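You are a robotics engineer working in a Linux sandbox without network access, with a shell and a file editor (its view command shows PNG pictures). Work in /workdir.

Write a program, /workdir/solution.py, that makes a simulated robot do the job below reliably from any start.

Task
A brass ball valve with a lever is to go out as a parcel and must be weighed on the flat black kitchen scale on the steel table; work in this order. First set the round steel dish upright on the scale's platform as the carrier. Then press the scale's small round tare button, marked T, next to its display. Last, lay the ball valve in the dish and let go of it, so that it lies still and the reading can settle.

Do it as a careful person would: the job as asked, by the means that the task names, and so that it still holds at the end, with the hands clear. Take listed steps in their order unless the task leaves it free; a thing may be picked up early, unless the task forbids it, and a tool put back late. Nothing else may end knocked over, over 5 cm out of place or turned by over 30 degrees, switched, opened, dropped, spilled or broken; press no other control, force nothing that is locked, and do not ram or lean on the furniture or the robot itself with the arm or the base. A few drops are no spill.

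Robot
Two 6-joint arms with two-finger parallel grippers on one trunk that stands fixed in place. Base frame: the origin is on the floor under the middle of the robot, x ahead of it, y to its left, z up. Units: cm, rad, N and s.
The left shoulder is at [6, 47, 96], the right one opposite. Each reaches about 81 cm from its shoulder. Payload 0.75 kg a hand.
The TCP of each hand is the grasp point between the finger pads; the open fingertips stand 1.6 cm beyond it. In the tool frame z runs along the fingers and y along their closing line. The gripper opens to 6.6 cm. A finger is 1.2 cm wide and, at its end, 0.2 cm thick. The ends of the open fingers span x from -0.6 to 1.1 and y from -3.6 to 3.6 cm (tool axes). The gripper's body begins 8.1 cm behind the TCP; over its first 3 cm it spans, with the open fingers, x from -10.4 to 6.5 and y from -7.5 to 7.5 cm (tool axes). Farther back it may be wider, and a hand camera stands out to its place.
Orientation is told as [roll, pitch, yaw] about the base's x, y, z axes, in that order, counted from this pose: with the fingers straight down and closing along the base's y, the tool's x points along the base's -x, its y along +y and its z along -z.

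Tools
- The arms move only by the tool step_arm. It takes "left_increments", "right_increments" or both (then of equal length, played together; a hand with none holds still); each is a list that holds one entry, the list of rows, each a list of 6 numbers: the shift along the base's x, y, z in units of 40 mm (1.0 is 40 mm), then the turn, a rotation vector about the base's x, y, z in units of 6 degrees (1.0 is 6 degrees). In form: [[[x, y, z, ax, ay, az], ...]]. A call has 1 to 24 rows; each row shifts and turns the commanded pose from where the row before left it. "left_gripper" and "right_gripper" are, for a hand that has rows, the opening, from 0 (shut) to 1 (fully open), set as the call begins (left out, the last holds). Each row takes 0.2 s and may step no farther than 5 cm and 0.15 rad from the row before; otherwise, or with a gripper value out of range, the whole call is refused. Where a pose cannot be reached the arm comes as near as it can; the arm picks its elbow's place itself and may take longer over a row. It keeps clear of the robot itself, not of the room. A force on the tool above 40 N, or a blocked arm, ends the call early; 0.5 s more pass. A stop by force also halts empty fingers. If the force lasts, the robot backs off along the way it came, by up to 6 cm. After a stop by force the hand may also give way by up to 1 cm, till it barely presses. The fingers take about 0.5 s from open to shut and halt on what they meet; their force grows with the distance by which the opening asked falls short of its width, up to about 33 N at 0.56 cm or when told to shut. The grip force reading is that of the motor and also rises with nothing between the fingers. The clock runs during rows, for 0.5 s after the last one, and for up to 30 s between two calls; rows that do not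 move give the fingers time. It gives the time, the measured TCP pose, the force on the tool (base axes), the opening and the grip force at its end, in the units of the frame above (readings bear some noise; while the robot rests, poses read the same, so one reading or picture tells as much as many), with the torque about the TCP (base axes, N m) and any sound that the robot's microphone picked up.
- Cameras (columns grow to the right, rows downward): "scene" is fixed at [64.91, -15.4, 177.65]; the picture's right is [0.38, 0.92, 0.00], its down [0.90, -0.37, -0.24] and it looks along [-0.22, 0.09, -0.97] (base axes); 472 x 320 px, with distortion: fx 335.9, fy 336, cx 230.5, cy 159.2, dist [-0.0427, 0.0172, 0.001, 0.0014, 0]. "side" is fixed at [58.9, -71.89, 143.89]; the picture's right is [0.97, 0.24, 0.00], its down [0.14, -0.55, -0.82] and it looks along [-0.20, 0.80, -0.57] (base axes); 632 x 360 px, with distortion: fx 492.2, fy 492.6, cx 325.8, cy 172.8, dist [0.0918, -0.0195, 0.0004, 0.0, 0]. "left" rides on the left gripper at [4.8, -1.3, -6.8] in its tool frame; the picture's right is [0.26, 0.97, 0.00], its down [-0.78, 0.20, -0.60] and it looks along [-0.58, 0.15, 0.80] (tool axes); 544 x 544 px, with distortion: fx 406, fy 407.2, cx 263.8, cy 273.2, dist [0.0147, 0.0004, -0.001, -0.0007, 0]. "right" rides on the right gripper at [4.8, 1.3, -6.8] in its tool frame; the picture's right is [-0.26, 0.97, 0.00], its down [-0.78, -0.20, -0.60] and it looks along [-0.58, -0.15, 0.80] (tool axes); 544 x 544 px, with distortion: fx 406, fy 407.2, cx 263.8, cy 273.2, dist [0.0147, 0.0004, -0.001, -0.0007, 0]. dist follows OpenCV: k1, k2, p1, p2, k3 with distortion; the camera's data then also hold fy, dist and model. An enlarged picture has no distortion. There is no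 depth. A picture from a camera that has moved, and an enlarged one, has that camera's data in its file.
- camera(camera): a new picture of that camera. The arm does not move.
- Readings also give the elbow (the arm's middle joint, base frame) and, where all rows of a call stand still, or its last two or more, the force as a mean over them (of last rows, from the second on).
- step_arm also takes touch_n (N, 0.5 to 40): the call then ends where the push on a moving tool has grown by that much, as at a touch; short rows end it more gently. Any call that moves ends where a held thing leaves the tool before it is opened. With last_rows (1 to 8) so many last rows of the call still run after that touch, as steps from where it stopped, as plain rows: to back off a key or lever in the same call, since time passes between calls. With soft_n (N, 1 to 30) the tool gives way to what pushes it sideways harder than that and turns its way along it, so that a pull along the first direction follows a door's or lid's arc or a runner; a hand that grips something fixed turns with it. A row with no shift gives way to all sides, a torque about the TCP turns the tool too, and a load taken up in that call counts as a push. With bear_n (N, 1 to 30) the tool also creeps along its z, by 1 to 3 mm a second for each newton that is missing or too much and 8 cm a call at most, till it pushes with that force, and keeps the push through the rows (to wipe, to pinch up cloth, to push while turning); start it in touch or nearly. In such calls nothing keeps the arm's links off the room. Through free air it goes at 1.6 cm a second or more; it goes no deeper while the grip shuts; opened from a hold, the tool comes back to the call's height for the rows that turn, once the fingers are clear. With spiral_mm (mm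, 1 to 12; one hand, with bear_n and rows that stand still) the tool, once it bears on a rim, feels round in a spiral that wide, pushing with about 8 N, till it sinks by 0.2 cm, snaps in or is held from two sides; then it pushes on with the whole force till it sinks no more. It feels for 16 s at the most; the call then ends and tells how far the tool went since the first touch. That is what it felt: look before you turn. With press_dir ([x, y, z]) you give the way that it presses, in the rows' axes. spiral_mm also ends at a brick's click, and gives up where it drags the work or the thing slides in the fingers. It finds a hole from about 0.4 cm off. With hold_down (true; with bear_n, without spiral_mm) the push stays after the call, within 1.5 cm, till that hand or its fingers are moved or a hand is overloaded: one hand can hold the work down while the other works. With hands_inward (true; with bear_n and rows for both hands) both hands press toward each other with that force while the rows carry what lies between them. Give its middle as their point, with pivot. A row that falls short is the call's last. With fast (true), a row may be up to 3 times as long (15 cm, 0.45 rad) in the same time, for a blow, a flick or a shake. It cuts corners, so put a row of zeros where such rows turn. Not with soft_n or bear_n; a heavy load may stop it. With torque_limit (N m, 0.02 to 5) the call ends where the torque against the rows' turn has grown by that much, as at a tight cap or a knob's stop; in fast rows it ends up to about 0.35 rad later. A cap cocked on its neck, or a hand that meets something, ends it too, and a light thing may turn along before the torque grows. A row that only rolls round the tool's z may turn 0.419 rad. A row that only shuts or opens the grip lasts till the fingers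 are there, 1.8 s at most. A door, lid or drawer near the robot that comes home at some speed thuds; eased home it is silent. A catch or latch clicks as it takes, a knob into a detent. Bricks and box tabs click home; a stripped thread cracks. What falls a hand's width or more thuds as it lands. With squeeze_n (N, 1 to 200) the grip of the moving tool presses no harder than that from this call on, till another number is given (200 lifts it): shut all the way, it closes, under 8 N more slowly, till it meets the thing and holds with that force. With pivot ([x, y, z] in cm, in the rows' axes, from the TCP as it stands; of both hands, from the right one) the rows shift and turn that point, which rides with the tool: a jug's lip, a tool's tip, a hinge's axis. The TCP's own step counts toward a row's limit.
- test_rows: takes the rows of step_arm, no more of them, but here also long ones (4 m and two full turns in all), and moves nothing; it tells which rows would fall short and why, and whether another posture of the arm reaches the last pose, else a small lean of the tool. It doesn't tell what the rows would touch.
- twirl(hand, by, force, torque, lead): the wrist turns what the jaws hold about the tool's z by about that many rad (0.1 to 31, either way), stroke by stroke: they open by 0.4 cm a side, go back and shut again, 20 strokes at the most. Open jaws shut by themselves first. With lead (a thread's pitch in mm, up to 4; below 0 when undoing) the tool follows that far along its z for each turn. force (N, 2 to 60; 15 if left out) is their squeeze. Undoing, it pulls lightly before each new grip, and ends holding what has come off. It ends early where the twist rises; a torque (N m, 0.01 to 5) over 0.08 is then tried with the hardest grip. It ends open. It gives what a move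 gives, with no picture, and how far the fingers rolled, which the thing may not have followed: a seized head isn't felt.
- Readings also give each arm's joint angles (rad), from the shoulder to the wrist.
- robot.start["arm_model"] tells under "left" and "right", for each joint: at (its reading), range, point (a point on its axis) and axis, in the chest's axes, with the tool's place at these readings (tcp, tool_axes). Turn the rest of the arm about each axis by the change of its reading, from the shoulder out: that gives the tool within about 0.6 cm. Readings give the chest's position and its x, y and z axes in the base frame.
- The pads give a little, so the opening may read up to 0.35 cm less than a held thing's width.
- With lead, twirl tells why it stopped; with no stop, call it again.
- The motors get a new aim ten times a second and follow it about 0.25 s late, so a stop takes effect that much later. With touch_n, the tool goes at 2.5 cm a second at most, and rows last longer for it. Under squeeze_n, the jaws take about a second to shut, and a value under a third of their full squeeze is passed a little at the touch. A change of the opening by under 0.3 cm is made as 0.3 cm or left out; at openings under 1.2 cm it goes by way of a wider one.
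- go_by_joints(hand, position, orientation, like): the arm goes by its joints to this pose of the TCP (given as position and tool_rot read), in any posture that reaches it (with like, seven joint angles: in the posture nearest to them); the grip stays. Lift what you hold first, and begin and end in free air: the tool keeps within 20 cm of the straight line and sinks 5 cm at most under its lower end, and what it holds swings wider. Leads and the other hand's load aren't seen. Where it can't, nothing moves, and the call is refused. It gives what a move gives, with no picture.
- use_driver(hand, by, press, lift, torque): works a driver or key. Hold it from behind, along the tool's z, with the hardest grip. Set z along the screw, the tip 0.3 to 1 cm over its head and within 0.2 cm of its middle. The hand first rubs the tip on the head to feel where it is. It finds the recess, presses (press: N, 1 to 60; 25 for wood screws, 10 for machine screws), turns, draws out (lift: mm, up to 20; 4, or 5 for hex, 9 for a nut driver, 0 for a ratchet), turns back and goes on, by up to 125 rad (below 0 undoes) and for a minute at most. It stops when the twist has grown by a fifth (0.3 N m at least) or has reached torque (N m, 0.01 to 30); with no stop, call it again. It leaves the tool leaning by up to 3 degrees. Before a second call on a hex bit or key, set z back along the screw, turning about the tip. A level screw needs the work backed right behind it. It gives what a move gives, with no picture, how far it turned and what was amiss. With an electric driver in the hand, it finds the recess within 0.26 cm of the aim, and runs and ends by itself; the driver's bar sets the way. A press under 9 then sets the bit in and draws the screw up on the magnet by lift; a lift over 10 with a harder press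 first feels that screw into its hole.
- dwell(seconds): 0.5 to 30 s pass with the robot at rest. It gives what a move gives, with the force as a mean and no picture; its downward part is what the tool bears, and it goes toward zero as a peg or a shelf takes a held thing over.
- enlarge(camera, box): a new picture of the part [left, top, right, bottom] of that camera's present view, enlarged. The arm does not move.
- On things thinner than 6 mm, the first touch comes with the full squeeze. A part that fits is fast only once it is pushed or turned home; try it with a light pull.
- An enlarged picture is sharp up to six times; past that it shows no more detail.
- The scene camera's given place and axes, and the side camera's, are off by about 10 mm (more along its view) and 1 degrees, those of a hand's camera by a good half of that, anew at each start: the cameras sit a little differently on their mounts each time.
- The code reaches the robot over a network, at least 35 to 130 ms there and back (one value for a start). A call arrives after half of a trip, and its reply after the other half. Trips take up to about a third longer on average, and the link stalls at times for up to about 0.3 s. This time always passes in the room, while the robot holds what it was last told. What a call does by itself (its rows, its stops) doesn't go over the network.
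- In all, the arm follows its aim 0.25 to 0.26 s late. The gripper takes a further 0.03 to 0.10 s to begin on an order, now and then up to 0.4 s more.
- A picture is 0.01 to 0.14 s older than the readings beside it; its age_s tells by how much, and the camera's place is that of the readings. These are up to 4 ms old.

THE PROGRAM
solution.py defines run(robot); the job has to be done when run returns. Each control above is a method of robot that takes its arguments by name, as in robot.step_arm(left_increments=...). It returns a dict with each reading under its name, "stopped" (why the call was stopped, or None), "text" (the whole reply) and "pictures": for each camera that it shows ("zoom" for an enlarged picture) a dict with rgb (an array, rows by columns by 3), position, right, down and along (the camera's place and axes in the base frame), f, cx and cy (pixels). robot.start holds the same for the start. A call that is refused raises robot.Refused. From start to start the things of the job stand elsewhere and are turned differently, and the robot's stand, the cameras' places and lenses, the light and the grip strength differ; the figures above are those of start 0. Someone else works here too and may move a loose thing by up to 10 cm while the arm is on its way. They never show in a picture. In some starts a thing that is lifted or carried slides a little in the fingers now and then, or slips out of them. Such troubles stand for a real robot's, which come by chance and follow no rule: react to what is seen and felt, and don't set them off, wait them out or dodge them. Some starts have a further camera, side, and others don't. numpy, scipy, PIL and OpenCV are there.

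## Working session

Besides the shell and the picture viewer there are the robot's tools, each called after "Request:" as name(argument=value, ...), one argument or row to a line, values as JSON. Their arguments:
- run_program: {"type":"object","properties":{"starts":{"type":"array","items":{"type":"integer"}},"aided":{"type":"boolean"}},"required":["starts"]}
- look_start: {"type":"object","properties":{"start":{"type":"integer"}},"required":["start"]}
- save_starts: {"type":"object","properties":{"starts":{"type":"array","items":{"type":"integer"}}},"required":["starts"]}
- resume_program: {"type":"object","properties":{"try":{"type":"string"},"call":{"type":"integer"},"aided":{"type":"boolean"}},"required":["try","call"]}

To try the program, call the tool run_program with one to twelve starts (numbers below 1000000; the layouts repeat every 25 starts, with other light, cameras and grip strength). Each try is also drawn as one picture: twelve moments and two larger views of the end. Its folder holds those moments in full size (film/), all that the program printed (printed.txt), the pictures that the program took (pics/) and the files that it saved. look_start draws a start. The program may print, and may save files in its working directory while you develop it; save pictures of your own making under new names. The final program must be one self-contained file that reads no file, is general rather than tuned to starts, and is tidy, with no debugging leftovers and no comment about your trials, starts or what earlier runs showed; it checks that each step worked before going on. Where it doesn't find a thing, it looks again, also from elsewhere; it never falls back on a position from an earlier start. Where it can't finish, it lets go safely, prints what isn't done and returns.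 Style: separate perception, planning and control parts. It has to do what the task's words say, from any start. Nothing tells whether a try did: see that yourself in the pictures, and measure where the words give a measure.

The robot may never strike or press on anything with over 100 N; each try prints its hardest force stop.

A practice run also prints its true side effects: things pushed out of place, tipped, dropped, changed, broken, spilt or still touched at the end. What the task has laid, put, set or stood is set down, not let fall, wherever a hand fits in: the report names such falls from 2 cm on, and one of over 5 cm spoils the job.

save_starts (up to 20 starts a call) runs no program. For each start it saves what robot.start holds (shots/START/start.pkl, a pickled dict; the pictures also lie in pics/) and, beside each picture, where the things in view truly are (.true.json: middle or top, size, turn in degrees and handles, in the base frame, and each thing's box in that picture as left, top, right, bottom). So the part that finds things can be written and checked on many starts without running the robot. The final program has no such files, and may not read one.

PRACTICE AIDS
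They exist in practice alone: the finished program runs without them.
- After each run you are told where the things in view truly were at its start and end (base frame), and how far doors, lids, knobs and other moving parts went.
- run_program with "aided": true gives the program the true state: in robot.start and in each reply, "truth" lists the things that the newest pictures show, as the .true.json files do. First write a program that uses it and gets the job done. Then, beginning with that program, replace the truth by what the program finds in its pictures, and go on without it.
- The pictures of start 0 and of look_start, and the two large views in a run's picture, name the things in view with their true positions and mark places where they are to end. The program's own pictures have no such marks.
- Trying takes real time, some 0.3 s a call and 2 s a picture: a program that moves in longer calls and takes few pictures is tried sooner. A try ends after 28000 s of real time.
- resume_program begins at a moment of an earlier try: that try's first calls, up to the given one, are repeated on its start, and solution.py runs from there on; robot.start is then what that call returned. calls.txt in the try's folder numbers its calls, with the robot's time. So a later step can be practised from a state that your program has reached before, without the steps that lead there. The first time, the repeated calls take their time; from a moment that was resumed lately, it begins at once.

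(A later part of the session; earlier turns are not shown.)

View /workdir/v/p.png

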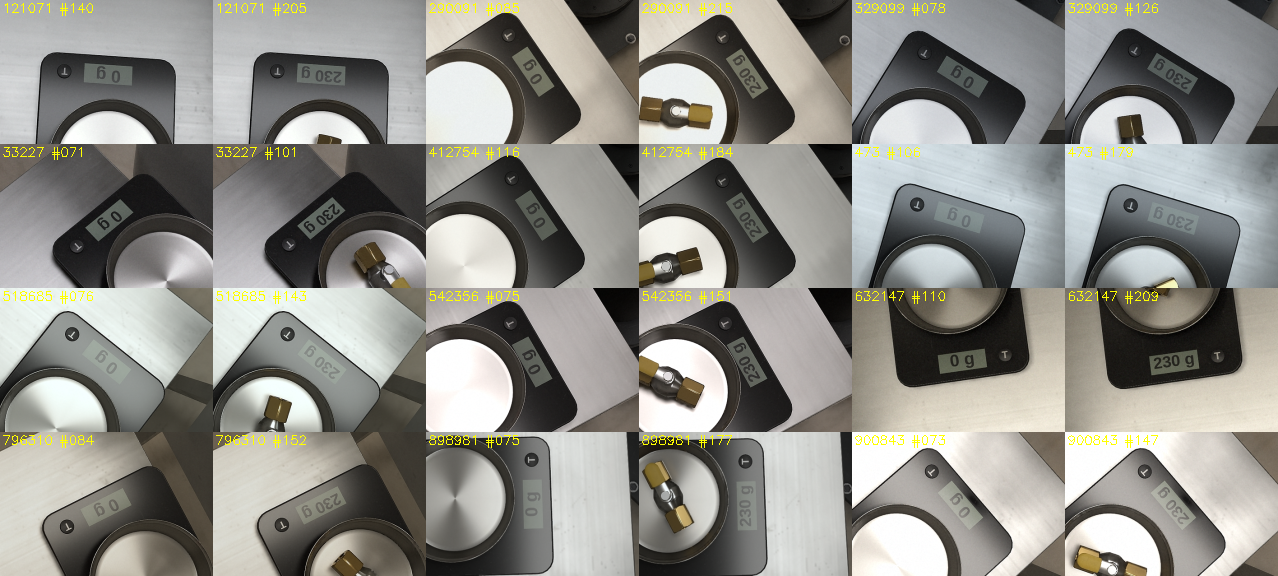

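View /workdir/v/q.png

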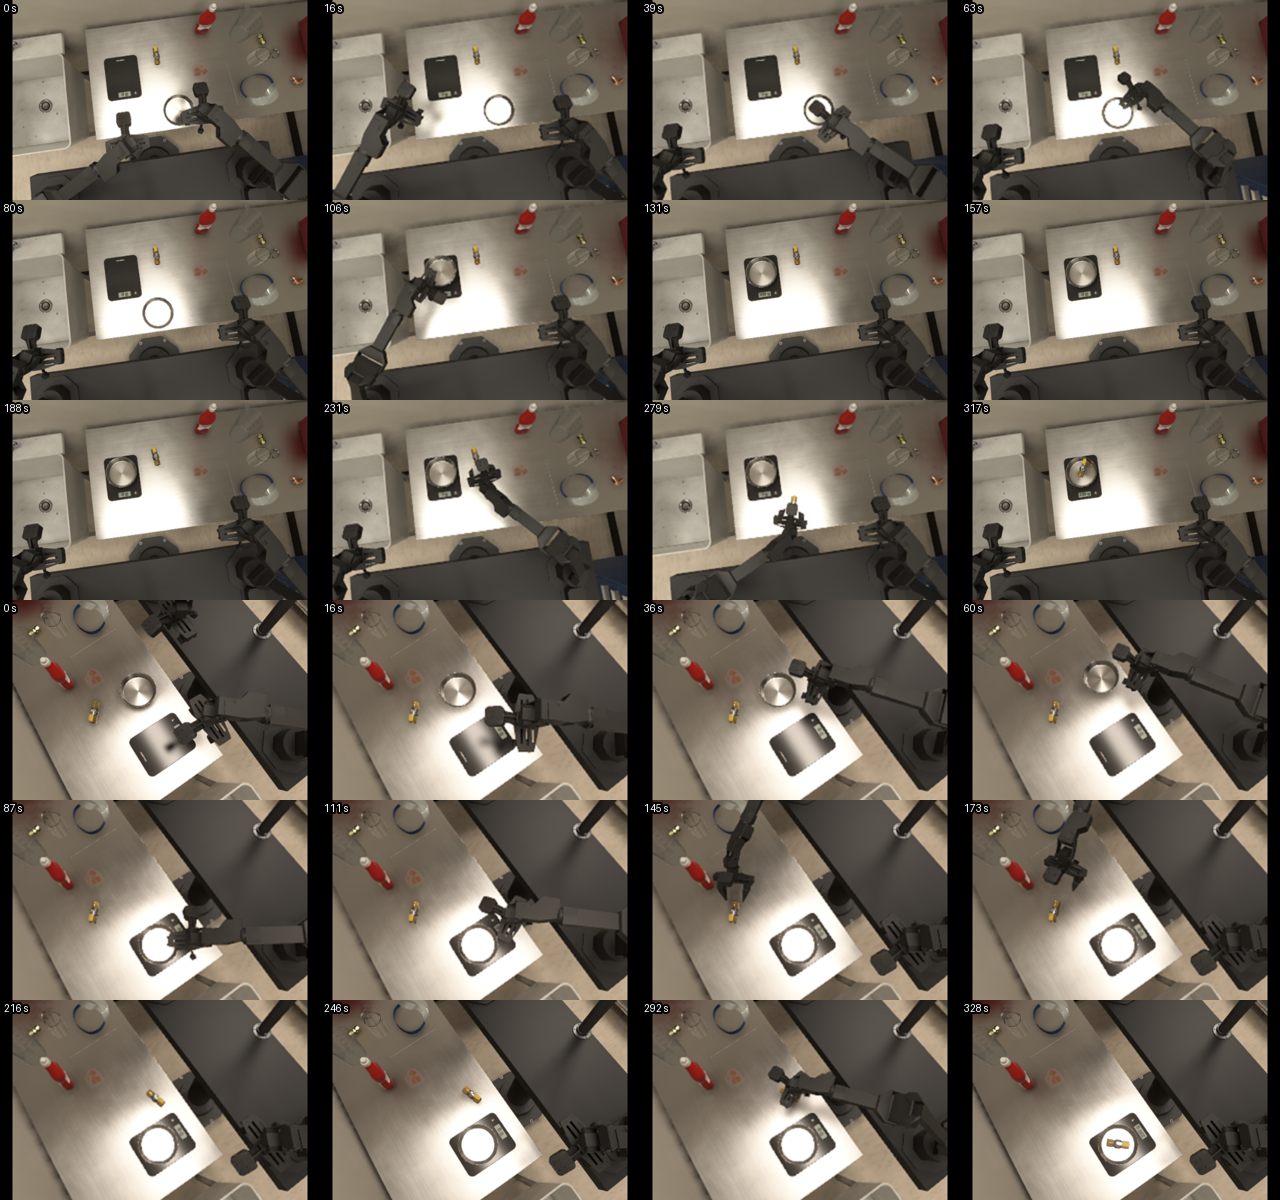

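```bash
cd /workdir; for r in 049_start451 049_start452 049_start458 050_start470 051_start632147; do echo "$r: $(ls runs/$r/pics | grep png | sed 's/.png//; s/^[0-9]*_//' | tail -n +14 | uniq -c | awk '{printf "%s%s ", substr($2,1,2),$1}')"; done; grep -l "left the tool\|slipped" runs/049_*/printed.txt runs/050_*/printed.txt runs/051_*/printed.txt | wc -l; cat runs/049_*/printed.txt runs/050_*/printed.txt runs/051_*/printed.txt | sed 's/stopped in row.*the held/held/' | sort | uniq -c; cmp solution.py dev/final_run049.py && echo "solution.py is the tested file"
```

```text
049_start451: ri1 le4 sc2 le2 zo1 sc1 ri4 sc1 ri4 sc1 le4 sc1 zo1 
049_start452: ri1 le4 sc1 le2 zo1 sc1 le3 sc1 le3 sc1 le5 sc1 zo1 
049_start458: ri5 sc1 le2 zo1 sc1 ri3 sc1 ri3 sc1 ri4 sc1 zo1 
050_start470: ri1 le4 sc1 le2 zo1 sc1 le3 sc1 le4 sc1 zo1 
051_start632147: ri4 sc1 le4 sc1 le2 zo1 sc1 ri3 sc1 ri3 sc1 ri3 sc1 le4 sc1 zo1 
6
     36 Done: the valve lies in the dish on the tared scale.
     10 Setback: the dish is not where it was seen
      3 Setback: the left arm was held up: held thing left the tool; the commanded pose is now the measured one
      6 Setback: the right arm was held up: held thing left the tool; the commanded pose is now the measured one
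      3 Setback: the valve is not where it was seen
      1 Setback: the valve slipped as it was lifted
solution.py is the tested file
```

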